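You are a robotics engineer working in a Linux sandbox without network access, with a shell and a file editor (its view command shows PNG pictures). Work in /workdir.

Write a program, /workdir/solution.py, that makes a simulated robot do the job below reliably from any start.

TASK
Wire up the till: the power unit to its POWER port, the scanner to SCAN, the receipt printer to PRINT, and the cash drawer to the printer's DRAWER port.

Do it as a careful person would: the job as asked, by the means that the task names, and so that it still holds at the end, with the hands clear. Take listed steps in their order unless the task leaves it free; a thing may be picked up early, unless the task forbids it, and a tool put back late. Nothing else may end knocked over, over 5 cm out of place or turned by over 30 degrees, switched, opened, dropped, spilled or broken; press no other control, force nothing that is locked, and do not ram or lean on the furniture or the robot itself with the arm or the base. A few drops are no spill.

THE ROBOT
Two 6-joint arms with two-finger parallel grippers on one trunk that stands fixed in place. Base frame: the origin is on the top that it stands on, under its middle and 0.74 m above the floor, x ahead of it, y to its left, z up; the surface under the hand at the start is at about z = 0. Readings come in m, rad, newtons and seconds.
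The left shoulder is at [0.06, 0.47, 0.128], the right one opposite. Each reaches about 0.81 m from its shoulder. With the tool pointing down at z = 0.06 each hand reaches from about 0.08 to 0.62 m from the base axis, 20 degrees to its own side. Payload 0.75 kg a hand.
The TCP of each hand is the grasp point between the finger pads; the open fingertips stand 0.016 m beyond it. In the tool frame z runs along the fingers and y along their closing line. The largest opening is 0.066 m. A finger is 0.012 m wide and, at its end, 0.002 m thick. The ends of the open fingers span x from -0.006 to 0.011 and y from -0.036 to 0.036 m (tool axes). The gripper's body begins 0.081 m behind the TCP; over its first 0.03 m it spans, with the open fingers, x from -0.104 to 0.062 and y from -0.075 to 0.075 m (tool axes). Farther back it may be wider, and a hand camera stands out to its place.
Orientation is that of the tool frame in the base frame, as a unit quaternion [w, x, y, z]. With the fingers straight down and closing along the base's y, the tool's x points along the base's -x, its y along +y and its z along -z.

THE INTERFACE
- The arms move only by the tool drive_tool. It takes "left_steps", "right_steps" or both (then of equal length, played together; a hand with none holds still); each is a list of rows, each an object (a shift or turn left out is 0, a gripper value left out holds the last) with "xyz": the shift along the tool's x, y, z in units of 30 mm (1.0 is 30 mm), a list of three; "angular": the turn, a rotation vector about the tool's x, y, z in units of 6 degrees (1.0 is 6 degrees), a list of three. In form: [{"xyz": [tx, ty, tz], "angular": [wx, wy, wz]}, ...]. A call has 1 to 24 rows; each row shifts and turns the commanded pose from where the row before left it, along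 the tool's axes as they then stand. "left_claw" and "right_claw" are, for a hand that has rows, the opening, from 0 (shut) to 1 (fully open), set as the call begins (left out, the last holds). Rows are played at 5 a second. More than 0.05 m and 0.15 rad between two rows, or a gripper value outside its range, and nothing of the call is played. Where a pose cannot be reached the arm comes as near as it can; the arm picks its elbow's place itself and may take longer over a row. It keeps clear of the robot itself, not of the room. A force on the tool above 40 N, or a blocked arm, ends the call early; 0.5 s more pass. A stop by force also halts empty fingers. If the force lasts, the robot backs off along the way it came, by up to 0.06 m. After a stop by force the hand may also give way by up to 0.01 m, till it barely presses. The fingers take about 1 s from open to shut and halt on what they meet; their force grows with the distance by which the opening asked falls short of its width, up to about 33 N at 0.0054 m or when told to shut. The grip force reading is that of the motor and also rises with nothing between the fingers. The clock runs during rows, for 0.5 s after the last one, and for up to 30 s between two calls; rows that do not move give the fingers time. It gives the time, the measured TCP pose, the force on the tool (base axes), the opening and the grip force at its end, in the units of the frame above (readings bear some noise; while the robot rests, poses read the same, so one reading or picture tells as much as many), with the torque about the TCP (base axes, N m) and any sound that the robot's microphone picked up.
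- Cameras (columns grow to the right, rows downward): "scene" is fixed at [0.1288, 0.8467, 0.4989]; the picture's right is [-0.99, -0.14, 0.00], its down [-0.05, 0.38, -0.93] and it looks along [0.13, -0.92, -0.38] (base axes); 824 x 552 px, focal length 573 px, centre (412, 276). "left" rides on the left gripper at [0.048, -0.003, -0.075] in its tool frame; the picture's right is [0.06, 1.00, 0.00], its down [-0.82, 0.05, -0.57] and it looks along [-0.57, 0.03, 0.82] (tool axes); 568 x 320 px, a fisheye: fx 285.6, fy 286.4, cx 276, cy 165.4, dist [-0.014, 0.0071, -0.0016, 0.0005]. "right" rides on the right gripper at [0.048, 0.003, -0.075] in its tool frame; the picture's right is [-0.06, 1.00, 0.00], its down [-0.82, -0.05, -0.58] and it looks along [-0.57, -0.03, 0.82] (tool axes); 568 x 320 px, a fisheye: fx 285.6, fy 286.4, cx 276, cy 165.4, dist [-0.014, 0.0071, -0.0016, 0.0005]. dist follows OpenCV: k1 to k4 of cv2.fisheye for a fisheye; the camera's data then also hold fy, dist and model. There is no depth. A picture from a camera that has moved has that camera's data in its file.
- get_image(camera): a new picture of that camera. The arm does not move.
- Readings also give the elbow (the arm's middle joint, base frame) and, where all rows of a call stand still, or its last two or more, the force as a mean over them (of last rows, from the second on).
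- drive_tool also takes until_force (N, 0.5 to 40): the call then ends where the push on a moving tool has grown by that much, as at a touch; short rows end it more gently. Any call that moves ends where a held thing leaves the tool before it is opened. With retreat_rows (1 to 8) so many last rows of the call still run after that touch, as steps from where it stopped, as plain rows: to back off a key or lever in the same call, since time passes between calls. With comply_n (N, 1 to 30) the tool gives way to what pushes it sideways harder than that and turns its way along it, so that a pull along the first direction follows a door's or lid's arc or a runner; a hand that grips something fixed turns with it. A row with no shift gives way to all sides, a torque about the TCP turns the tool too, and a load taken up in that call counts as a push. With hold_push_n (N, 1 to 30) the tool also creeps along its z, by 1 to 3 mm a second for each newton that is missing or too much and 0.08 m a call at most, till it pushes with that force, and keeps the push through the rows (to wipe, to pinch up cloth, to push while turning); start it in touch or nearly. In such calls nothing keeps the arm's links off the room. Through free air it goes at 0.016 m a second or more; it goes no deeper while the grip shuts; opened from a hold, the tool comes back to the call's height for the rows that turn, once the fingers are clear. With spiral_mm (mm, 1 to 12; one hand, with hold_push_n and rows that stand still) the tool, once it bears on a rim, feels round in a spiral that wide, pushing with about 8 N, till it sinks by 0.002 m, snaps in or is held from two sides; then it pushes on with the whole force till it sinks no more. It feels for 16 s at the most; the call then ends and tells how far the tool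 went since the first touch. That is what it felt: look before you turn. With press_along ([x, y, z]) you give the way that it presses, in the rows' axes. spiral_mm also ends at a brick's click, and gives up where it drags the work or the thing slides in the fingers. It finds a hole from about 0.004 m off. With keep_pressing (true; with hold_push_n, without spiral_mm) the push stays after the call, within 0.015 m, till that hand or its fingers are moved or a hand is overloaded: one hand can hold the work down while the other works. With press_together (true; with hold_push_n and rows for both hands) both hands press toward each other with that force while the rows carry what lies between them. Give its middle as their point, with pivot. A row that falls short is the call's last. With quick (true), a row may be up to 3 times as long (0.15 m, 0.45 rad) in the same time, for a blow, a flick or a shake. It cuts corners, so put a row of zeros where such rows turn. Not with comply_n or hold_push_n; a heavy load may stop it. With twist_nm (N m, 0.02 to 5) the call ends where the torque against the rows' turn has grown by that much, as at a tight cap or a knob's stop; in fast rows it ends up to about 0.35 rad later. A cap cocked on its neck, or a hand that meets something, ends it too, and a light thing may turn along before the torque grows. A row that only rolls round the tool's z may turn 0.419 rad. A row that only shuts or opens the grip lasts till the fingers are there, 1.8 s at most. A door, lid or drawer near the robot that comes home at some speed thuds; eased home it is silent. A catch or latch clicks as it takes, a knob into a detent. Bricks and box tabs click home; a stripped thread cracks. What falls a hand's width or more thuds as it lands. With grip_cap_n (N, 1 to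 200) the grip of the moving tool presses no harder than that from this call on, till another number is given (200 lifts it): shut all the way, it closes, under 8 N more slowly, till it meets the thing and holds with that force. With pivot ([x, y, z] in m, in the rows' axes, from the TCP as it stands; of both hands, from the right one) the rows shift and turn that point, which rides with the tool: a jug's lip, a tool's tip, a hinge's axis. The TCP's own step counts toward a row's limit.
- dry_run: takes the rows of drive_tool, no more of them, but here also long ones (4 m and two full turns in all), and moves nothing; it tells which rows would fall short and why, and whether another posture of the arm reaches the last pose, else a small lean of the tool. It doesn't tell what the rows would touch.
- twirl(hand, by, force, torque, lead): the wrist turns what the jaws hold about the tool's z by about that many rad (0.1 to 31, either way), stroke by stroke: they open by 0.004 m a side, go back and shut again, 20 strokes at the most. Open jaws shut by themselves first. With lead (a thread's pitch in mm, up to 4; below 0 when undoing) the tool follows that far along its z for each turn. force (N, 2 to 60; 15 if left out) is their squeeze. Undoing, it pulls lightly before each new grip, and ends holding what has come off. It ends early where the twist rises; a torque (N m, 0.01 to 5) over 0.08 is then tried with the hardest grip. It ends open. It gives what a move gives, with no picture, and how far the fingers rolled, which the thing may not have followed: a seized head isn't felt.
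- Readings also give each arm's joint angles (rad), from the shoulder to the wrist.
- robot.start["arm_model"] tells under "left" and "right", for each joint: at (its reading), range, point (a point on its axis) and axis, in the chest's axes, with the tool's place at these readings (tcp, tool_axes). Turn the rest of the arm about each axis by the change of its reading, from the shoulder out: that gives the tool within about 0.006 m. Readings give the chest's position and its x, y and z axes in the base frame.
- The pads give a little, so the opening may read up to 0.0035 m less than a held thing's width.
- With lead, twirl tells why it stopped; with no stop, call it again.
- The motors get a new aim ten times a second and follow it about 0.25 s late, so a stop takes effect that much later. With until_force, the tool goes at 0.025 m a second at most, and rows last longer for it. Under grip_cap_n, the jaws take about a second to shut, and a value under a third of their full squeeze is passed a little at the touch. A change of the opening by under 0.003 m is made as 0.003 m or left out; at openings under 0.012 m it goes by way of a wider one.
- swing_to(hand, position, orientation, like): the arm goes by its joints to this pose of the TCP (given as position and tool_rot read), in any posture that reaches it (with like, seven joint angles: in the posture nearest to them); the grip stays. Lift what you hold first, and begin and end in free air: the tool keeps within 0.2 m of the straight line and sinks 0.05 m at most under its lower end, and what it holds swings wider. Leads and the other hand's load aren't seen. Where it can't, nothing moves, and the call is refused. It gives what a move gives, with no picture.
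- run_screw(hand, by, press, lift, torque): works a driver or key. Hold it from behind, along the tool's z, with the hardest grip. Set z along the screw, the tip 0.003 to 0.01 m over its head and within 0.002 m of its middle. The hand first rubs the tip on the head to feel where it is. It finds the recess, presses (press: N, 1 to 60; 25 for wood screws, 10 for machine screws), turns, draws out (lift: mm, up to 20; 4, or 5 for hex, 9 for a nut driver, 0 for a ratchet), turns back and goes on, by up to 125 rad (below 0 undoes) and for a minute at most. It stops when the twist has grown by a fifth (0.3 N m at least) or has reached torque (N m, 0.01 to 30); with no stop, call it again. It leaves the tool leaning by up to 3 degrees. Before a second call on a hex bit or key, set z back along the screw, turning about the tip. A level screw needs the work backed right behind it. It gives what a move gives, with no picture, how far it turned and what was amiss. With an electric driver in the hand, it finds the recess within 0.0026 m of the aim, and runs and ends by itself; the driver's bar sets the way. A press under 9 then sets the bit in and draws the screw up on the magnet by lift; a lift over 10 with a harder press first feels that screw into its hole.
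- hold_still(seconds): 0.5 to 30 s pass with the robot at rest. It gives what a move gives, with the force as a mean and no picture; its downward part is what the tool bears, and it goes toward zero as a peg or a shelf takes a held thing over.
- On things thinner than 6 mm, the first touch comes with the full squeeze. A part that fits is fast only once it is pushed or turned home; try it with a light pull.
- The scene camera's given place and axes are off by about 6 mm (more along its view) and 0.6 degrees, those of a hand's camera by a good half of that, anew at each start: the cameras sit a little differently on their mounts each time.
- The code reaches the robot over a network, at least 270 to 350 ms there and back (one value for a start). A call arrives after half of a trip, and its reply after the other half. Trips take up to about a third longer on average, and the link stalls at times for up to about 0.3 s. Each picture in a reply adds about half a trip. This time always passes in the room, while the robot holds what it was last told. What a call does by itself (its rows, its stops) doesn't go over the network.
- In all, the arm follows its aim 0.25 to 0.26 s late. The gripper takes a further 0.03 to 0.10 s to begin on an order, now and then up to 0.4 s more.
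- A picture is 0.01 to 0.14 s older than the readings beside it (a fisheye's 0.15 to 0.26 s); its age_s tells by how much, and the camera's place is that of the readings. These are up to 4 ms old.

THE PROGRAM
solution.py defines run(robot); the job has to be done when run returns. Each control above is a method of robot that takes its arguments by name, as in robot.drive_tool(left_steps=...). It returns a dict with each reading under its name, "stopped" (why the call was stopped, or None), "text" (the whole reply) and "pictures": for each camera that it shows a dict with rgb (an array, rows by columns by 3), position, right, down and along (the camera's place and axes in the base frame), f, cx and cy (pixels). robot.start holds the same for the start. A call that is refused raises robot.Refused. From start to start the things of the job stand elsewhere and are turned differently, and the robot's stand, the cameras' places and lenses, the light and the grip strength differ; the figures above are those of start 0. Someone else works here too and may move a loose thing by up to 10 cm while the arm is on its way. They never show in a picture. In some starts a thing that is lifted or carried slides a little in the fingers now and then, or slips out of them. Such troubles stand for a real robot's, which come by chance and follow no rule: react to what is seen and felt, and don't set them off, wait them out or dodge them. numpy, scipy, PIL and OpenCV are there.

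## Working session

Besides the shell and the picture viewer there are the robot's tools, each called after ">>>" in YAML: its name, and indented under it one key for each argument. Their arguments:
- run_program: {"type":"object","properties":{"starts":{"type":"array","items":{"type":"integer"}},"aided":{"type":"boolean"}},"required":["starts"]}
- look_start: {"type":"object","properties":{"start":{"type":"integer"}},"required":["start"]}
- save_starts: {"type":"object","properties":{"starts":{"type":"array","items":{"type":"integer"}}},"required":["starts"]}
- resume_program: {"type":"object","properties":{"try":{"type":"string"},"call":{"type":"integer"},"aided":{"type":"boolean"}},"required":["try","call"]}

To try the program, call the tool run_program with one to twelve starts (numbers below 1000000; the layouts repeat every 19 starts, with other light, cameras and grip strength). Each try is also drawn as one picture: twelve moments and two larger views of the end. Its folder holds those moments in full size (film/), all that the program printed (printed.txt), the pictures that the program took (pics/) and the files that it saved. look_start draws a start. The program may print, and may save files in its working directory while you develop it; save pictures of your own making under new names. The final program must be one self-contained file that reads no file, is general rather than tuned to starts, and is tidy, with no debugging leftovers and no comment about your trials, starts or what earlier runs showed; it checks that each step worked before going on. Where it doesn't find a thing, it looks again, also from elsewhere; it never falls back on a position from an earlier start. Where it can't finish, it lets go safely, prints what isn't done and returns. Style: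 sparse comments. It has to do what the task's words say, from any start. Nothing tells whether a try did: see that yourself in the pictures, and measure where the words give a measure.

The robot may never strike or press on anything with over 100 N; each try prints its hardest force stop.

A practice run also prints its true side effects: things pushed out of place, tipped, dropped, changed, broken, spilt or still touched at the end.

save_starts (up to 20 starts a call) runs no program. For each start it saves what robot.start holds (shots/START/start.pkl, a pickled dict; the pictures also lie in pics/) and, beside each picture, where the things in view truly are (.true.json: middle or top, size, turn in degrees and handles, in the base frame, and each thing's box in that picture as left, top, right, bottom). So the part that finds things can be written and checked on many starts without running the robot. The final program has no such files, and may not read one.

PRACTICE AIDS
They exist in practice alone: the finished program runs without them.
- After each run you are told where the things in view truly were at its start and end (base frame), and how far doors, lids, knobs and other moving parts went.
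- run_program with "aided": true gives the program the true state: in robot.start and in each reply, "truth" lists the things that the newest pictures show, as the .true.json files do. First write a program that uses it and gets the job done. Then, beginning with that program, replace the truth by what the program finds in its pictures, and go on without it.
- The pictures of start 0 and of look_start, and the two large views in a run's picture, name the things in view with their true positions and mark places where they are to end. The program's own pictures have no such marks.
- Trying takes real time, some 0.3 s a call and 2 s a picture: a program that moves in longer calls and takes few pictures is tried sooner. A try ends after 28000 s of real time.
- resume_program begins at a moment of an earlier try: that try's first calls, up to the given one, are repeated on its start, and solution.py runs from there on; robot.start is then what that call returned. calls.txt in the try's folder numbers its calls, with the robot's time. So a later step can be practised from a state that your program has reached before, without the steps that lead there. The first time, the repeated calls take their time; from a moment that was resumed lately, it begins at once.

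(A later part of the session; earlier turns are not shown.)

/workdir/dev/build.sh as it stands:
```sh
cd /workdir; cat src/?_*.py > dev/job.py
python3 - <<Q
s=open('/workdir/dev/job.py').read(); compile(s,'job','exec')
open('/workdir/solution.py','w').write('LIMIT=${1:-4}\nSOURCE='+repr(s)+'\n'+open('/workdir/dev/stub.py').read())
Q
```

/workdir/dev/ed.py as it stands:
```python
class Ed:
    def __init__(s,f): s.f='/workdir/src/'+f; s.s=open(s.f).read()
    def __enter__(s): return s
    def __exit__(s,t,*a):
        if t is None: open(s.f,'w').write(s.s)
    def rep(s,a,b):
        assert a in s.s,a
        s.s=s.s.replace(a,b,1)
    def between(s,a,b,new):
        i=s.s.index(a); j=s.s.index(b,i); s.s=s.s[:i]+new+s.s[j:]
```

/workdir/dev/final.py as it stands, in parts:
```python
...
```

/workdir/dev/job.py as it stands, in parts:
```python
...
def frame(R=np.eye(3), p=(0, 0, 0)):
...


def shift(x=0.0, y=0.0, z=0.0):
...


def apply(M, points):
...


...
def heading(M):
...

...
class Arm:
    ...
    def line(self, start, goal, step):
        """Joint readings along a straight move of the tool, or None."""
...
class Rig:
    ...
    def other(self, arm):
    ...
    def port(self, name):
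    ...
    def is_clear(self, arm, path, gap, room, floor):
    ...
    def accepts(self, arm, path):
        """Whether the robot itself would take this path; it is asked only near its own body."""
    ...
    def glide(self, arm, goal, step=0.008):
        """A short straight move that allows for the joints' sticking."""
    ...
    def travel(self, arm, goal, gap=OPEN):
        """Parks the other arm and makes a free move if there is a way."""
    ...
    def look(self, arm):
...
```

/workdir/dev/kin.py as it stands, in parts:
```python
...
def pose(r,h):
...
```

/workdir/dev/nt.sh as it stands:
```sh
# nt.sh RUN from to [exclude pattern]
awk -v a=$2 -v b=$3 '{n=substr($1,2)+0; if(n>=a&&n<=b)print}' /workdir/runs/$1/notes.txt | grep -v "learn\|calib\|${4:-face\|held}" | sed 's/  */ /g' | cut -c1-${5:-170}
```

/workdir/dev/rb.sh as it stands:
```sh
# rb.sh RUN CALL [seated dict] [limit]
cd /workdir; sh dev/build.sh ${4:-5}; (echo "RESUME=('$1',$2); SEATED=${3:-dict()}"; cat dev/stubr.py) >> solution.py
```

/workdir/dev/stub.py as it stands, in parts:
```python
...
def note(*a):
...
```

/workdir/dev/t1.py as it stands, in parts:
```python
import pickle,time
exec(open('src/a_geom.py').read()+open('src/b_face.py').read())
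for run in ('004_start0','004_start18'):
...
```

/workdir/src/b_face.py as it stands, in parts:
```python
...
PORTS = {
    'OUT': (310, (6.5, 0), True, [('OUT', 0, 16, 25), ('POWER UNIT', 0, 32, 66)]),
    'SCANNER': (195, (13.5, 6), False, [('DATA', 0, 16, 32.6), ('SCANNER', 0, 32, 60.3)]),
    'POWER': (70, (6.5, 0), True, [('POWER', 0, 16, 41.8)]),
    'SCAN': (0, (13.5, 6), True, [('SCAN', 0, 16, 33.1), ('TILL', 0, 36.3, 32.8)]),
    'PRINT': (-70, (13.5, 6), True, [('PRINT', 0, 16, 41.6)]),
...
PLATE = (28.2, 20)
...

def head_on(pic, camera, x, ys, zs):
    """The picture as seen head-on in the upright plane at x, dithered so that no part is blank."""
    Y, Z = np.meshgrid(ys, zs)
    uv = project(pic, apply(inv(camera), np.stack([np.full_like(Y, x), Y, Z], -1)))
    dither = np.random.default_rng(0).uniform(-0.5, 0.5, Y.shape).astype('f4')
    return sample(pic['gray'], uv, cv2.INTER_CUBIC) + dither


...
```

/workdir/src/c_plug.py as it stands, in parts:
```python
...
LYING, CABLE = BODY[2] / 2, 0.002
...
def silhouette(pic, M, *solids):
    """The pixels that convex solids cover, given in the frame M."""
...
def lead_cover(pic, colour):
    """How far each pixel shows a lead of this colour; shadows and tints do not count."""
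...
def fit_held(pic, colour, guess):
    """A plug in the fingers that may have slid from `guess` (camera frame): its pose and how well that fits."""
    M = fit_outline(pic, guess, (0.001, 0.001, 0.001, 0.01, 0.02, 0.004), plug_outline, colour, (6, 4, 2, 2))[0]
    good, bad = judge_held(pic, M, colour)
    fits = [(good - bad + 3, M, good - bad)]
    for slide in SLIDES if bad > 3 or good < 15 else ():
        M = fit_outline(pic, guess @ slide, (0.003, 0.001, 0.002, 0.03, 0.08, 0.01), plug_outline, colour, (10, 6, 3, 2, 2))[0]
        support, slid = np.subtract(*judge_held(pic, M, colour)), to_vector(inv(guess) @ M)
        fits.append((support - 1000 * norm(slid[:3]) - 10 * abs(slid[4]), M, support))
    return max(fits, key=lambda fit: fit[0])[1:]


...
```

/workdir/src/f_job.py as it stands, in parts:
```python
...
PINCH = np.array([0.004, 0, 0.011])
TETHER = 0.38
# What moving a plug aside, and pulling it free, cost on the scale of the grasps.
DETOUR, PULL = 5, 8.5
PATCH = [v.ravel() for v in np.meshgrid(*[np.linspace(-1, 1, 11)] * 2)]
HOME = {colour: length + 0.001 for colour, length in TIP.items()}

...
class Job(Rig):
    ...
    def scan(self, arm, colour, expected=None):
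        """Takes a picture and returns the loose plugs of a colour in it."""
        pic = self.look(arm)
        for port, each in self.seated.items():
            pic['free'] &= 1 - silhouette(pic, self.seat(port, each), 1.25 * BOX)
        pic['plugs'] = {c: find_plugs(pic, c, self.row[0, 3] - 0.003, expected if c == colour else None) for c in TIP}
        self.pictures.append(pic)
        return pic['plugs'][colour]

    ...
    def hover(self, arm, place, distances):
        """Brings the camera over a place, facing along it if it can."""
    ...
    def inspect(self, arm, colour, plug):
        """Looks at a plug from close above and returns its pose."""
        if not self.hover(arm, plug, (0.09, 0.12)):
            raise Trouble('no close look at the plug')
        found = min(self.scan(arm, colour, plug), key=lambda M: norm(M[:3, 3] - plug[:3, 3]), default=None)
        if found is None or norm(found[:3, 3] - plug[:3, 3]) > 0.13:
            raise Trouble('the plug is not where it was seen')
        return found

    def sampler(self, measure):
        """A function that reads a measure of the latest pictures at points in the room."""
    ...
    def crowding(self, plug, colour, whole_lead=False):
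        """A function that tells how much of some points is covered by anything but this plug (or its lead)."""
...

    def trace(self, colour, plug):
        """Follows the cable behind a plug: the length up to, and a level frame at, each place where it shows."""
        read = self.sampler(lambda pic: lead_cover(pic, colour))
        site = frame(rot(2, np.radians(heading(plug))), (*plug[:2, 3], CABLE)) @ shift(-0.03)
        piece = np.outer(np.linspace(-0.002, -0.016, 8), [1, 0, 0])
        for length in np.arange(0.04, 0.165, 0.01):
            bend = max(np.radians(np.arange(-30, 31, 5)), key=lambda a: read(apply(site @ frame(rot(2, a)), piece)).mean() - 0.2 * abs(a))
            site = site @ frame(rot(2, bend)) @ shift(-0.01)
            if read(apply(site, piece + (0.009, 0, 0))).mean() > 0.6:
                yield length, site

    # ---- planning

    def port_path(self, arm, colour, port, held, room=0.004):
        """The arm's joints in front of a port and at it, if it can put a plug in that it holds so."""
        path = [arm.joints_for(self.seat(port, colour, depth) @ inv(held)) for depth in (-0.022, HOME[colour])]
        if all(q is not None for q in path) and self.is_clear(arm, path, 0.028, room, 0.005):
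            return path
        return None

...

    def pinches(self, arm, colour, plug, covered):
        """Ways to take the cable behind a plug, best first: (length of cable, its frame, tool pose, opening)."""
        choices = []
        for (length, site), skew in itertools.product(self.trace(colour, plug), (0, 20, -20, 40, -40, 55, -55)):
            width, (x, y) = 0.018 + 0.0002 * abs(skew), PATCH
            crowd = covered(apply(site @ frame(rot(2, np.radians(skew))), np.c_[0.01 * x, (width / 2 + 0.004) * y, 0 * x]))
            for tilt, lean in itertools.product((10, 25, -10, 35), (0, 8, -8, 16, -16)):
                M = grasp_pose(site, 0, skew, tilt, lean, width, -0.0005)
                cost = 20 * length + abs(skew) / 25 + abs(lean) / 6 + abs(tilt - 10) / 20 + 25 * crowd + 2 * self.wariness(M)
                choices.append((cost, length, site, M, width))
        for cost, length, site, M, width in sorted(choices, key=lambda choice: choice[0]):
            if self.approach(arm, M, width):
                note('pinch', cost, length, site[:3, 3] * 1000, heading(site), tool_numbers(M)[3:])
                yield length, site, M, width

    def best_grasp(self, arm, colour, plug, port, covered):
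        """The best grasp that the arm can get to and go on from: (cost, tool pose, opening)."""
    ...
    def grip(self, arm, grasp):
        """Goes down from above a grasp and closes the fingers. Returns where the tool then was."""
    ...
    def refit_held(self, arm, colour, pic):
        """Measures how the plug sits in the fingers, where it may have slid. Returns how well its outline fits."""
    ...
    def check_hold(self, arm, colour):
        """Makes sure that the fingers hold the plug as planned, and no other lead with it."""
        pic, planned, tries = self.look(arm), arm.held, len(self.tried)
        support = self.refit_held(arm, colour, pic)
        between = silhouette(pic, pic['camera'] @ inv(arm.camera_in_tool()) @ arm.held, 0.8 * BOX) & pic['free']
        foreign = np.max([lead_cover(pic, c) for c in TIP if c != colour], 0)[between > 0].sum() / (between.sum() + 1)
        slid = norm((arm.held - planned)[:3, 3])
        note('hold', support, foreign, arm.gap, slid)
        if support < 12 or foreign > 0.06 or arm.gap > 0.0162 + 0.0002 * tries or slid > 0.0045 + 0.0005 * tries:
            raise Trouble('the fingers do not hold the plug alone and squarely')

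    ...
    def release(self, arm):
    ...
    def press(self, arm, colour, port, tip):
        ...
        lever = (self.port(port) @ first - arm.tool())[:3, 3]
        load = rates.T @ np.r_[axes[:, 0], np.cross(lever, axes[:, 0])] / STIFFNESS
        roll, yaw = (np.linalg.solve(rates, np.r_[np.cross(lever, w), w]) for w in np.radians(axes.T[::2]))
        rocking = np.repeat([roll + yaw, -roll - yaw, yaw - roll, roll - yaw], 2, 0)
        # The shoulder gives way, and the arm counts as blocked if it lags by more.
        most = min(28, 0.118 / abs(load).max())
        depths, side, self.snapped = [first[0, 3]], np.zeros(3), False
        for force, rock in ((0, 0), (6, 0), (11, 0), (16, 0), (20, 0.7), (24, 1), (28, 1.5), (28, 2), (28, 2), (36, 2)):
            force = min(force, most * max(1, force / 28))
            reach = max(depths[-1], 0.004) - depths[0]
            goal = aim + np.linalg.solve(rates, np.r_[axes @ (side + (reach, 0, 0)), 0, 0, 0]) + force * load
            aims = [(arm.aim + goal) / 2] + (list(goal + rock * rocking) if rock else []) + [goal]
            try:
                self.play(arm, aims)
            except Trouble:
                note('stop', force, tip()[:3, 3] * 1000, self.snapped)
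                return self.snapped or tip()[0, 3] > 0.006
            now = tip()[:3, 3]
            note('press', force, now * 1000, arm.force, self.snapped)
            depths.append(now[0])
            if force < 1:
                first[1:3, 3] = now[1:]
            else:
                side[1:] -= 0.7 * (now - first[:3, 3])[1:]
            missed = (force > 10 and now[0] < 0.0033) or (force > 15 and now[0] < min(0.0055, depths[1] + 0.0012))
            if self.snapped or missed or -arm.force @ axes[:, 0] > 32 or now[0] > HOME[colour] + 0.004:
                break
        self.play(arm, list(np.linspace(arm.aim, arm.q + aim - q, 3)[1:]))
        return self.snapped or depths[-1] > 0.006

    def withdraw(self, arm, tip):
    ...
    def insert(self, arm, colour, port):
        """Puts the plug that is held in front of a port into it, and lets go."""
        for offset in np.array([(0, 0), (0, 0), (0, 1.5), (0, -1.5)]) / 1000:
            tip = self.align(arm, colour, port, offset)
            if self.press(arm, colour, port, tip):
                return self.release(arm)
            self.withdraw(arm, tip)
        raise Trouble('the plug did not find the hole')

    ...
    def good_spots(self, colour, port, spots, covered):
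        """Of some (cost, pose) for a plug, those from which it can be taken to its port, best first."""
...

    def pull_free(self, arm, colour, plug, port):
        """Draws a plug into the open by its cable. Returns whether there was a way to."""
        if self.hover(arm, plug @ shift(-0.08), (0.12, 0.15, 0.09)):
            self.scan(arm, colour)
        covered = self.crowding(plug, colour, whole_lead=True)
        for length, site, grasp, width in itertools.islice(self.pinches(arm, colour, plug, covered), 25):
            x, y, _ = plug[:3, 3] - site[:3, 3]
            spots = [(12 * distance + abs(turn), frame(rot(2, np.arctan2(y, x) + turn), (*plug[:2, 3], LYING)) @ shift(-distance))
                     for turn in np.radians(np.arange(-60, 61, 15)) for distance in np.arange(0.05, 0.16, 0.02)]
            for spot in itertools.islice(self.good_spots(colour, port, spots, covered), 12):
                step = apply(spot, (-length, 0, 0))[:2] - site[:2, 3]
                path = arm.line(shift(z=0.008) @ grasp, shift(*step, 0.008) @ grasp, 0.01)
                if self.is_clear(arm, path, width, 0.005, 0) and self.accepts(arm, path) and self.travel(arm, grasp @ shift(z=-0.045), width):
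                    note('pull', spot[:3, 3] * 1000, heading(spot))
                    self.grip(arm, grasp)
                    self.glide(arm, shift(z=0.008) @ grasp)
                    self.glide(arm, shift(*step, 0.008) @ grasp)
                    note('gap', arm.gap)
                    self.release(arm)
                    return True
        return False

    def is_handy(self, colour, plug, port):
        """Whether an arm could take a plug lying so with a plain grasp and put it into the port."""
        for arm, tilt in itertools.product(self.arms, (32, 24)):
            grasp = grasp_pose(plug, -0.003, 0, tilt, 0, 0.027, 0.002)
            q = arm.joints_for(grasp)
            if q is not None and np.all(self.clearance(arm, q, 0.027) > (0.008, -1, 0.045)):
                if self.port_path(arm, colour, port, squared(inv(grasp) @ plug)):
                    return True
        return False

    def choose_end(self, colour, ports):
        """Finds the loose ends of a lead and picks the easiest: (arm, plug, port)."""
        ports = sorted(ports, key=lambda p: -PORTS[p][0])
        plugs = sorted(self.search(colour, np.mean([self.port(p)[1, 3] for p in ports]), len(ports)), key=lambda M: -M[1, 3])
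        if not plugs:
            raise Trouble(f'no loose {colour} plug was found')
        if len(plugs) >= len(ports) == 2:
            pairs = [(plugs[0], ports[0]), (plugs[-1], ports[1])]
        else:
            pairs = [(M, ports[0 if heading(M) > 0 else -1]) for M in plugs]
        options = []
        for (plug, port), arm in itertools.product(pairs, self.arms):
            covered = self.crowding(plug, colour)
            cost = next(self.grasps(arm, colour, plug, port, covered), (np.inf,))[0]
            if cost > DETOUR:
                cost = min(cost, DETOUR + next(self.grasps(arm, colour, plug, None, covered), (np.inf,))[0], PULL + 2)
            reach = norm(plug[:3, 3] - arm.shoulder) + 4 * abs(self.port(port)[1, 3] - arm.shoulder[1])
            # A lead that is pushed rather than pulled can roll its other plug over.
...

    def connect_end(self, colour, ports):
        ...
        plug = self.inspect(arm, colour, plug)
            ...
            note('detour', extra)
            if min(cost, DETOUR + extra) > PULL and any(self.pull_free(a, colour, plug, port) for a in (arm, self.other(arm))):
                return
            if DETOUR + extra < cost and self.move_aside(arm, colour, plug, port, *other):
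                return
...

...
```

```bash
cd /workdir/dev; cat > /tmp/e2.py <<'EOF'
from ed import Ed
with Ed('b_face.py') as e:
    e.rep('''def head_on(''','''def dark_edges(port):
    """Strips of a port's face, in its frame, that can pass for the front edge of a black plug."""
    _, (width, height), dark, _ = PORTS[port]
    strips = [(width / 2 + 2, height / 2)] + [(PLATE[0] / 2 + 2, -PLATE[1] / 2)] * dark
    return [np.array([(0, y, z + dz) for y in (-half, half) for dz in (-1.5, 1.5)]) / 1000 for half, z in strips]


def head_on(''')
with Ed('c_plug.py') as e:
    e.rep('good < 15 else','good < 28 else')
    e.rep('- 10 * abs(slid[4])','- 20 * abs(slid[4])')
with Ed('f_job.py') as e:
    e.rep('arm.gap > 0.0162 + 0.0002 * tries','arm.gap > 0.01595 + 0.0002 * tries')
    e.rep('''        pic = self.look(arm)
        self.refit_held(arm, colour, pic)
        camera =''','''        pic = self.look(arm)
        if colour == 'black':
            pic['free'] &= 1 - silhouette(pic, self.port(port), *dark_edges(port))
        self.refit_held(arm, colour, pic)
        camera =''')
    e.rep('[(0, 0), (0, 0), (0, 1.5), (0, -1.5)]','[(0, 0), (0, -0.7), (0, -1.8), (0, 1.5)]')
    e.rep('''            force = min(force, most * max(1, force / 28))
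''','')
    e.rep('+ force * load\n','+ min(force, most * max(1, force / 28)) * load\n')
    e.rep('''            missed = (force > 10 and now[0] < 0.0033) or (force > 15 and now[0] < min(0.0055, depths[1] + 0.0012))
''','''            stalled = force > 15 and now[0] < max(min(0.0055, depths[1] + 0.001), min(0.0075, depths[1] + 0.0005))
            missed = stalled or (force > 10 and now[0] < 0.0033)
''')
    e.rep('''        return self.snapped or depths[-1] > 0.006
''','''        return self.snapped or (depths[-1] > 0.006 and not missed)
''')
    e.between('    def trace(self','    # ---- planning','''    def trace(self, colour, plug):
        """Follows the cable behind a plug: the length up to, and a level frame at, each centimetre of it."""
        read = self.sampler(lambda pic: lead_cover(pic, colour))
        site = frame(rot(2, np.radians(heading(plug))), (*plug[:2, 3], CABLE)) @ shift(-0.03)
        for length in np.arange(0.04, 0.165, 0.01):
            bends = [(site @ frame(rot(2, a)) @ shift(-0.01), a) for a in np.radians(np.arange(-30, 31, 5))]
            site = max(bends, key=lambda bend: read(apply(bend[0], PIECE)).mean() - 0.2 * abs(bend[1]))[0]
            yield length, site

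    def snag(self, colour, plug, port):
        """How far behind a plug its cable passes under a plugged lead that it would pull taut; 0 if nowhere."""
        near = {c for p, c in self.seated.items() if abs(PORTS[p][0] - PORTS[port][0]) < 200}
        readers = [self.sampler(lambda pic: lead_cover(pic, c)) for c in set(self.seated.values()) - near - {colour}]
        return max((length for length, site in self.trace(colour, plug) for read in readers
                    if read(apply(site, 1.5 * PIECE + (0.012, 0, 0))).max() > 0.8), default=0)

''')
    e.rep('''HOME = {''','''PIECE = np.outer(np.linspace(-0.007, 0.007, 8), [1, 0, 0])
HOME = {''')
    e.between('    def pinches(self','            width, (x, y) = 0.018','''    def pinches(self, arm, colour, plug, covered, least):
        """Ways to take the cable at least so far behind a plug, best first: (length of cable, its frame, tool pose, opening)."""
        read, choices = self.sampler(lambda pic: lead_cover(pic, colour)), []
        sites = [(length, site) for length, site in self.trace(colour, plug)
                 if length > least and read(apply(site, PIECE)).mean() > 0.6]
        for (length, site), skew in itertools.product(sites, (0, 20, -20, 40, -40, 55, -55)):
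''')
    e.between('    def pull_free(self','    def is_handy','''    def pull_free(self, arm, colour, plug, port):
        """Draws a plug into the open by its cable, raised so that other leads slide off. Returns whether there was a way to."""
        covered = self.crowding(plug, colour, whole_lead=True)
        pinches = self.pinches(arm, colour, plug, covered, self.snag(colour, plug, port) + 0.005)
        for length, site, grasp, width in itertools.islice(pinches, 25):
            x, y, _ = plug[:3, 3] - site[:3, 3]
            spots = [(12 * distance + abs(turn), frame(rot(2, np.arctan2(y, x) + turn), (*plug[:2, 3], LYING)) @ shift(-distance))
                     for turn in np.radians(np.arange(-60, 61, 15)) for distance in np.arange(0.05, 0.16, 0.02)]
            for spot in itertools.islice(self.good_spots(colour, port, spots, covered), 12):
                step = apply(spot, (-length, 0, 0))[:2] - site[:2, 3]
                stops = [shift(*part * step, z) @ grasp for part, z in ((0, 0.008), (0.1, RAISE * length), (0.7, RAISE * length), (1, 0.008))]
                legs = [arm.line(A, B, 0.01) for A, B in zip(stops, stops[1:])]
                if (all(self.is_clear(arm, leg, width, 0.005, 0) for leg in legs) and self.accepts(arm, sum(legs, []))
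                        and self.travel(arm, grasp @ shift(z=-0.045), width)):
                    note('pull', spot[:3, 3] * 1000, heading(spot))
                    self.grip(arm, grasp)
                    for stop in stops:
                        self.glide(arm, stop)
                        note('pulling', self.look(arm) is None, arm.gap, arm.force)
                    self.release(arm)
                    return True
        return False

''')
    e.rep('''TETHER = 0.38
''','''TETHER = 0.38
RAISE = 0.8
''')
    e.rep('''        covered = self.crowding(plug, colour)
        cost, grasp, width = self.best_grasp(arm, colour, plug, port, covered)
''','''        if self.far_leads(colour, port) and self.look_behind(arm, colour, plug):
            snag = self.snag(colour, plug, port)
            note('snag', snag)
            if snag and len(self.tried) < 3 and any(self.pull_free(a, colour, plug, port) for a in (arm, self.other(arm))):
                return
        covered = self.crowding(plug, colour)
        cost, grasp, width = self.best_grasp(arm, colour, plug, port, covered)
''')
    e.rep('''            if min(cost, DETOUR + extra) > PULL and any(self.pull_free(a, colour, plug, port) for a in (arm, self.other(arm))):
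                return
''','''            if min(cost, DETOUR + extra) > PULL:
                self.look_behind(arm, colour, plug)
                if any(self.pull_free(a, colour, plug, port) for a in (arm, self.other(arm))):
                    return
''')
    e.rep('''    def snag(self''','''    def look_behind(self, arm, colour, plug):
        if self.hover(arm, plug @ shift(-0.08), (0.12, 0.15, 0.09)):
            self.scan(arm, colour)
            return True

    def far_leads(self, colour, port):
        near = {c for p, c in self.seated.items() if abs(PORTS[p][0] - PORTS[port][0]) < 200}
        return set(self.seated.values()) - near - {colour}

    def snag(self''')
    e.rep('''        near = {c for p, c in self.seated.items() if abs(PORTS[p][0] - PORTS[port][0]) < 200}
        readers = [self.sampler(lambda pic: lead_cover(pic, c)) for c in set(self.seated.values()) - near - {colour}]
''','''        readers = [self.sampler(lambda pic: lead_cover(pic, c)) for c in self.far_leads(colour, port)]
''')
EOF
PYTHONPATH=. python3 /tmp/e2.py; cat stubr.py; sh rb.sh 029_start87 277 "dict(OUT='red',POWER='red',SCANNER='blue',SCAN='blue',PRINTER='black',PRINT='black',LOCK='yellow')" 3; sed -n 275,283p ../runs/029_start87/calls.txt
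```

```text
# resumed variant
_run=run
def run(robot):
    global R
    import resume,data,pickle
    name,call=RESUME
    R=Log(robot); N[0]=0
    old=resume.resumed(robot,name,call); job=_G['Job'](data.Fake(data.states(name)['start'])); job.robot=R
    job.row,job.seated=old.row,dict(old.seated)
    for a,b in zip(job.arms,old.arms):
        a.__dict__.update(b.__dict__); a.held=None
        if b in old.whites: job.whites[a]=old.whites[b]
    job.seated.update(SEATED)
    try:
        for lead in _G['LEADS']: job.connect(*lead)
        job.check_all(); print(job.seated)
    except Abort: print('aborted')
    finally: R.save(); open('notes.txt','w').write('\n'.join(R.notes)+'\n')
275 480.6 s drive_tool
276 482.5 s drive_tool
277 482.8 s get_image
278 485.3 s drive_tool
279 485.7 s get_image
280 490.1 s drive_tool
281 490.4 s get_image
282 493.7 s drive_tool
283 495.3 s drive_tool
```

```bash
cd /workdir/dev; cat > /tmp/e3.py <<'EOF'
from ed import Ed
with Ed('f_job.py') as e:
    e.rep("missed = stalled or (force > 10 and now[0] < 0.0033)","missed = (stalled and depths[0] < 0.003) or (force > 10 and now[0] < 0.0033)")
EOF
PYTHONPATH=. python3 /tmp/e3.py; sh rb.sh 029_start87 277 "dict(OUT='red',POWER='red',SCANNER='blue',SCAN='blue',PRINTER='black',PRINT='black',LOCK='yellow')" 3
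```

```text
(no output)
```

>>> resume_program:
  try: "029_start87"
  call: 277

```text
start 87: the program ran to its end; ended at 625 s after 81 calls; force stops 0; side effects: none; picture: runs/030_start87/film.png
truly, at the start (base frame, m): red lead middle [0.33, 0.162, 0.003]; red plug middle [0.341, 0.386, 0.008], turned -3.0 degrees; red plug middle [0.32, -0.062, 0.008], turned 177.0 degrees; yellow lead middle [0.284, -0.113, 0.003]; yellow plug middle [0.288, 0.109, 0.008], turned 7.0 degrees; yellow plug middle [0.289, -0.333, 0.008], turned -166.0 degrees; blue lead middle [0.224, 0.098, 0.003]; blue plug middle [0.288, 0.312, 0.008], turned -16.0 degrees; blue plug middle [0.161, -0.117, 0.008], turned 163.0 degrees; black lead middle [0.271, 0.01, 0.005]; black plug middle [0.216, 0.227, 0.008], turned 20.0 degrees; black plug middle [0.302, -0.212, 0.008], turned -177.0 degrees
truly, at the end (base frame, m): red lead middle [0.263, 0.259, 0.014]; red plug middle [0.367, 0.385, 0.032], turned -90.0 degrees; red plug middle [0.367, 0.145, 0.032], turned -90.0 degrees; yellow lead middle [0.252, -0.221, 0.015]; yellow plug middle [0.369, -0.168, 0.033], turned -90.0 degrees; yellow plug middle [0.368, -0.299, 0.032], turned -91.0 degrees; blue lead middle [0.282, 0.125, 0.018]; blue plug middle [0.367, 0.269, 0.032], turned -88.0 degrees; blue plug middle [0.367, 0.075, 0.032], turned -88.0 degrees; black lead middle [0.264, -0.066, 0.014]; black plug middle [0.367, 0.006, 0.032], turned -92.0 degrees; black plug middle [0.367, -0.103, 0.032], turned -88.0 degrees; front fence middle [0.338, 0.594, 0.029], turned 0.0 degrees; price ticket middle [0.213, 0.66, 0.03], turned -90.0 degrees; price ticket middle [0.263, 0.66, 0.03], turned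 -90.0 degrees; lane divider middle [0.368, 0.642, 0.038], turned -90.0 degrees
{'OUT': 'red', 'SCANNER': 'blue', 'POWER': 'red', 'SCAN': 'blue', 'PRINT': 'black', 'PRINTER': 'black', 'DRAWER': 'yellow', 'LOCK': 'yellow'}
```

```bash
cd /workdir/dev; sh nt.sh 030_start87 0 50 'face\|tip\|held'; python3 pv.py 030_start87 3 0.8 1-42
```

```text
[2] options [(11.0, 'l', [0.277, 0.075], 77, 'DRAWER'), (3.6, 'r', [0.277, 0.075], 77, 'DRAWER')]
[6] snag 0.08
[6] pinch 1.8 0.09 [259.7 -12.5 2. ] 84.22 [84.2 10. 0. ]
[8] pull [283.1 -14.5 7.5] 93.1
[11] descent [ 0.5 -2.8 1.5] [ -3.2 -10.5 7.9]
[12] descent [ 0.6 -2.7 1.4] [ -5.4 -14.7 11.4]
[13] gap 0.003
[15] pulling False 0.003 [ 3.3 6.1 -1. ]
[17] pulling False 0.003 [-0.3 0.8 -3.8]
[19] pulling False 0.003 [ 3.3 5.6 -1. ]
[21] pulling False 0.003 [0.8 1.8 1.9]
[25] options [(11.3, 'l', [0.285, -0.008], 62, 'DRAWER'), (3.6, 'r', [0.285, -0.008], 62, 'DRAWER')]
[29] snag 0
[29] grasp yellow DRAWER right [286.9 -8.3 4.3] 56.88 0.1018 [56.9 32. 0. ]
[32] hover [ -0.3 -1.2 2.8 -5. -19.2 -9.6] 1
[35] descent [ 1.2 -0.5 -0.5] [-2.9 -5.7 1.2]
[36] gap 0.0159
[38] hold 30 0 0.0159 0.0006036
```

View /workdir/view/a.jpg

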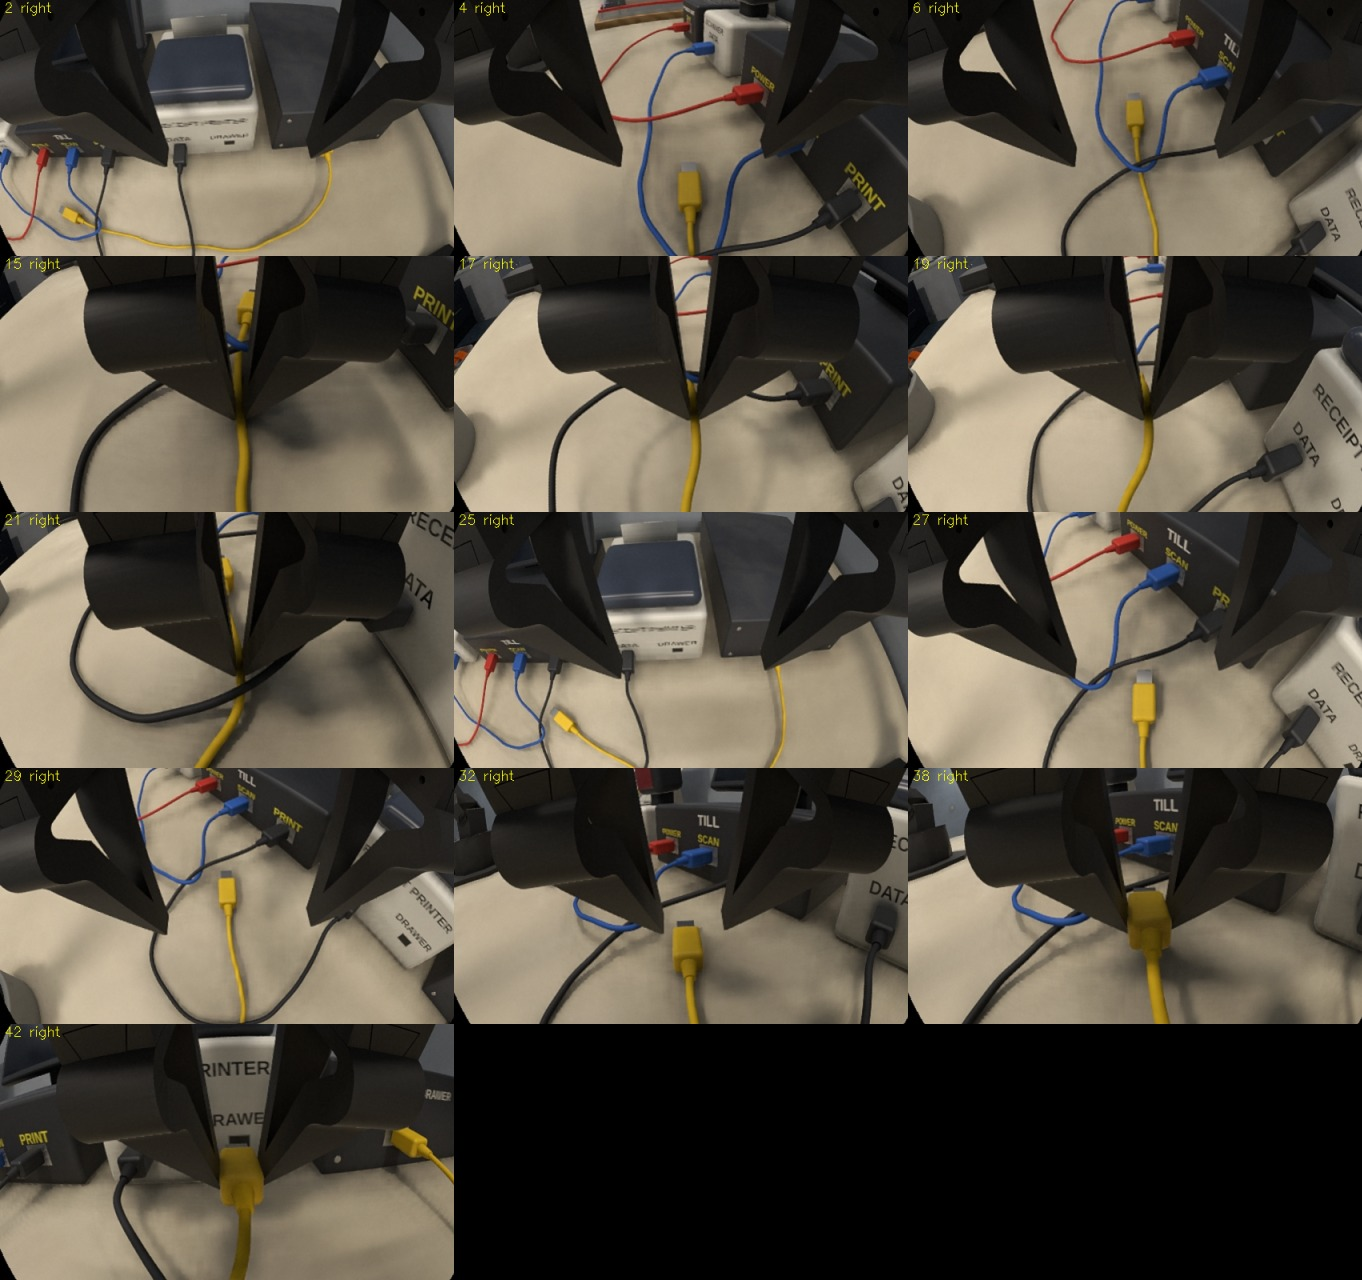

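```bash
cd /workdir/dev; cat > /tmp/e4.py <<'EOF'
from ed import Ed
with Ed('f_job.py') as e:
    e.between('    def look_behind(self','    def snag(self','')
    e.rep('''        readers = [self.sampler(lambda pic: lead_cover(pic, c)) for c in self.far_leads(colour, port)]
''','''        near = {colour} | {c for p, c in self.seated.items() if abs(PORTS[p][0] - PORTS[port][0]) < 200}
        readers = [self.sampler(lambda pic: lead_cover(pic, c)) for c in set(self.seated.values()) - near]
''')
    e.rep('''        """Looks at a plug from close above and returns its pose."""
''','''        """Looks at a plug and the cable behind it from close above, and returns the plug's pose."""
        if self.hover(arm, plug @ shift(-0.08), (0.12, 0.15, 0.09)):
            self.scan(arm, colour)
''')
    e.between('        if self.far_leads(colour, port) and','        covered = self.crowding(plug, colour)\n        cost, grasp','')
    e.between('        if cost > DETOUR:\n            extra','            if DETOUR + extra < cost','''        snag = self.snag(colour, plug, port) if len(self.tried) < 3 else 0
        if cost > DETOUR or snag:
            extra, *other = self.best_grasp(arm, colour, plug, None, covered)
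            note('detour', extra, snag)
            stuck = snag or min(cost, DETOUR + extra) > PULL
            if stuck and any(self.pull_free(a, colour, plug, port, snag) for a in (arm, self.other(arm))):
                return
''')
    e.rep('def pull_free(self, arm, colour, plug, port):','def pull_free(self, arm, colour, plug, port, snag):')
    e.rep('''        pinches = self.pinches(arm, colour, plug, covered, self.snag(colour, plug, port) + 0.005)
        for length, site, grasp, width in itertools.islice(pinches, 25):
''','''        for length, site, grasp, width in itertools.islice(self.pinches(arm, colour, plug, covered, snag), 25):
''')
    e.rep('covered, least):','covered, beyond):')
    e.rep('take the cable at least so far behind a plug,','take the cable behind a plug, beyond some length,')
    e.rep('if length > least and','if length > beyond and')
    e.rep("note('pulling', self.look(arm) is None, arm.gap, arm.force)","note('pulling', arm.gap, arm.force)")
    e.rep('RAISE = 0.8\n','')
    e.rep('''                stops = [shift(*part * step, z) @ grasp for part, z in ((0, 0.008), (0.1, RAISE * length), (0.7, RAISE * length), (1, 0.008))]
''','''                rise = min(0.8 * length, 0.08)
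                stops = [shift(*part * step, z) @ grasp for part, z in ((0, 0.008), (0.1, rise), (0.7, rise), (1, 0.008))]
''')
EOF
PYTHONPATH=. python3 /tmp/e4.py; sh build.sh 14; python3 final.py /tmp/f.py; rm -rf ../runs/030*/pics; python3 -c "print([(s,s%19) for s in range(94,125)])"
```

```text
1500 lines; longest 141
[(94, 18), (95, 0), (96, 1), (97, 2), (98, 3), (99, 4), (100, 5), (101, 6), (102, 7), (103, 8), (104, 9), (105, 10), (106, 11), (107, 12), (108, 13), (109, 14), (110, 15), (111, 16), (112, 17), (113, 18), (114, 0), (115, 1), (116, 2), (117, 3), (118, 4), (119, 5), (120, 6), (121, 7), (122, 8), (123, 9), (124, 10)]
```

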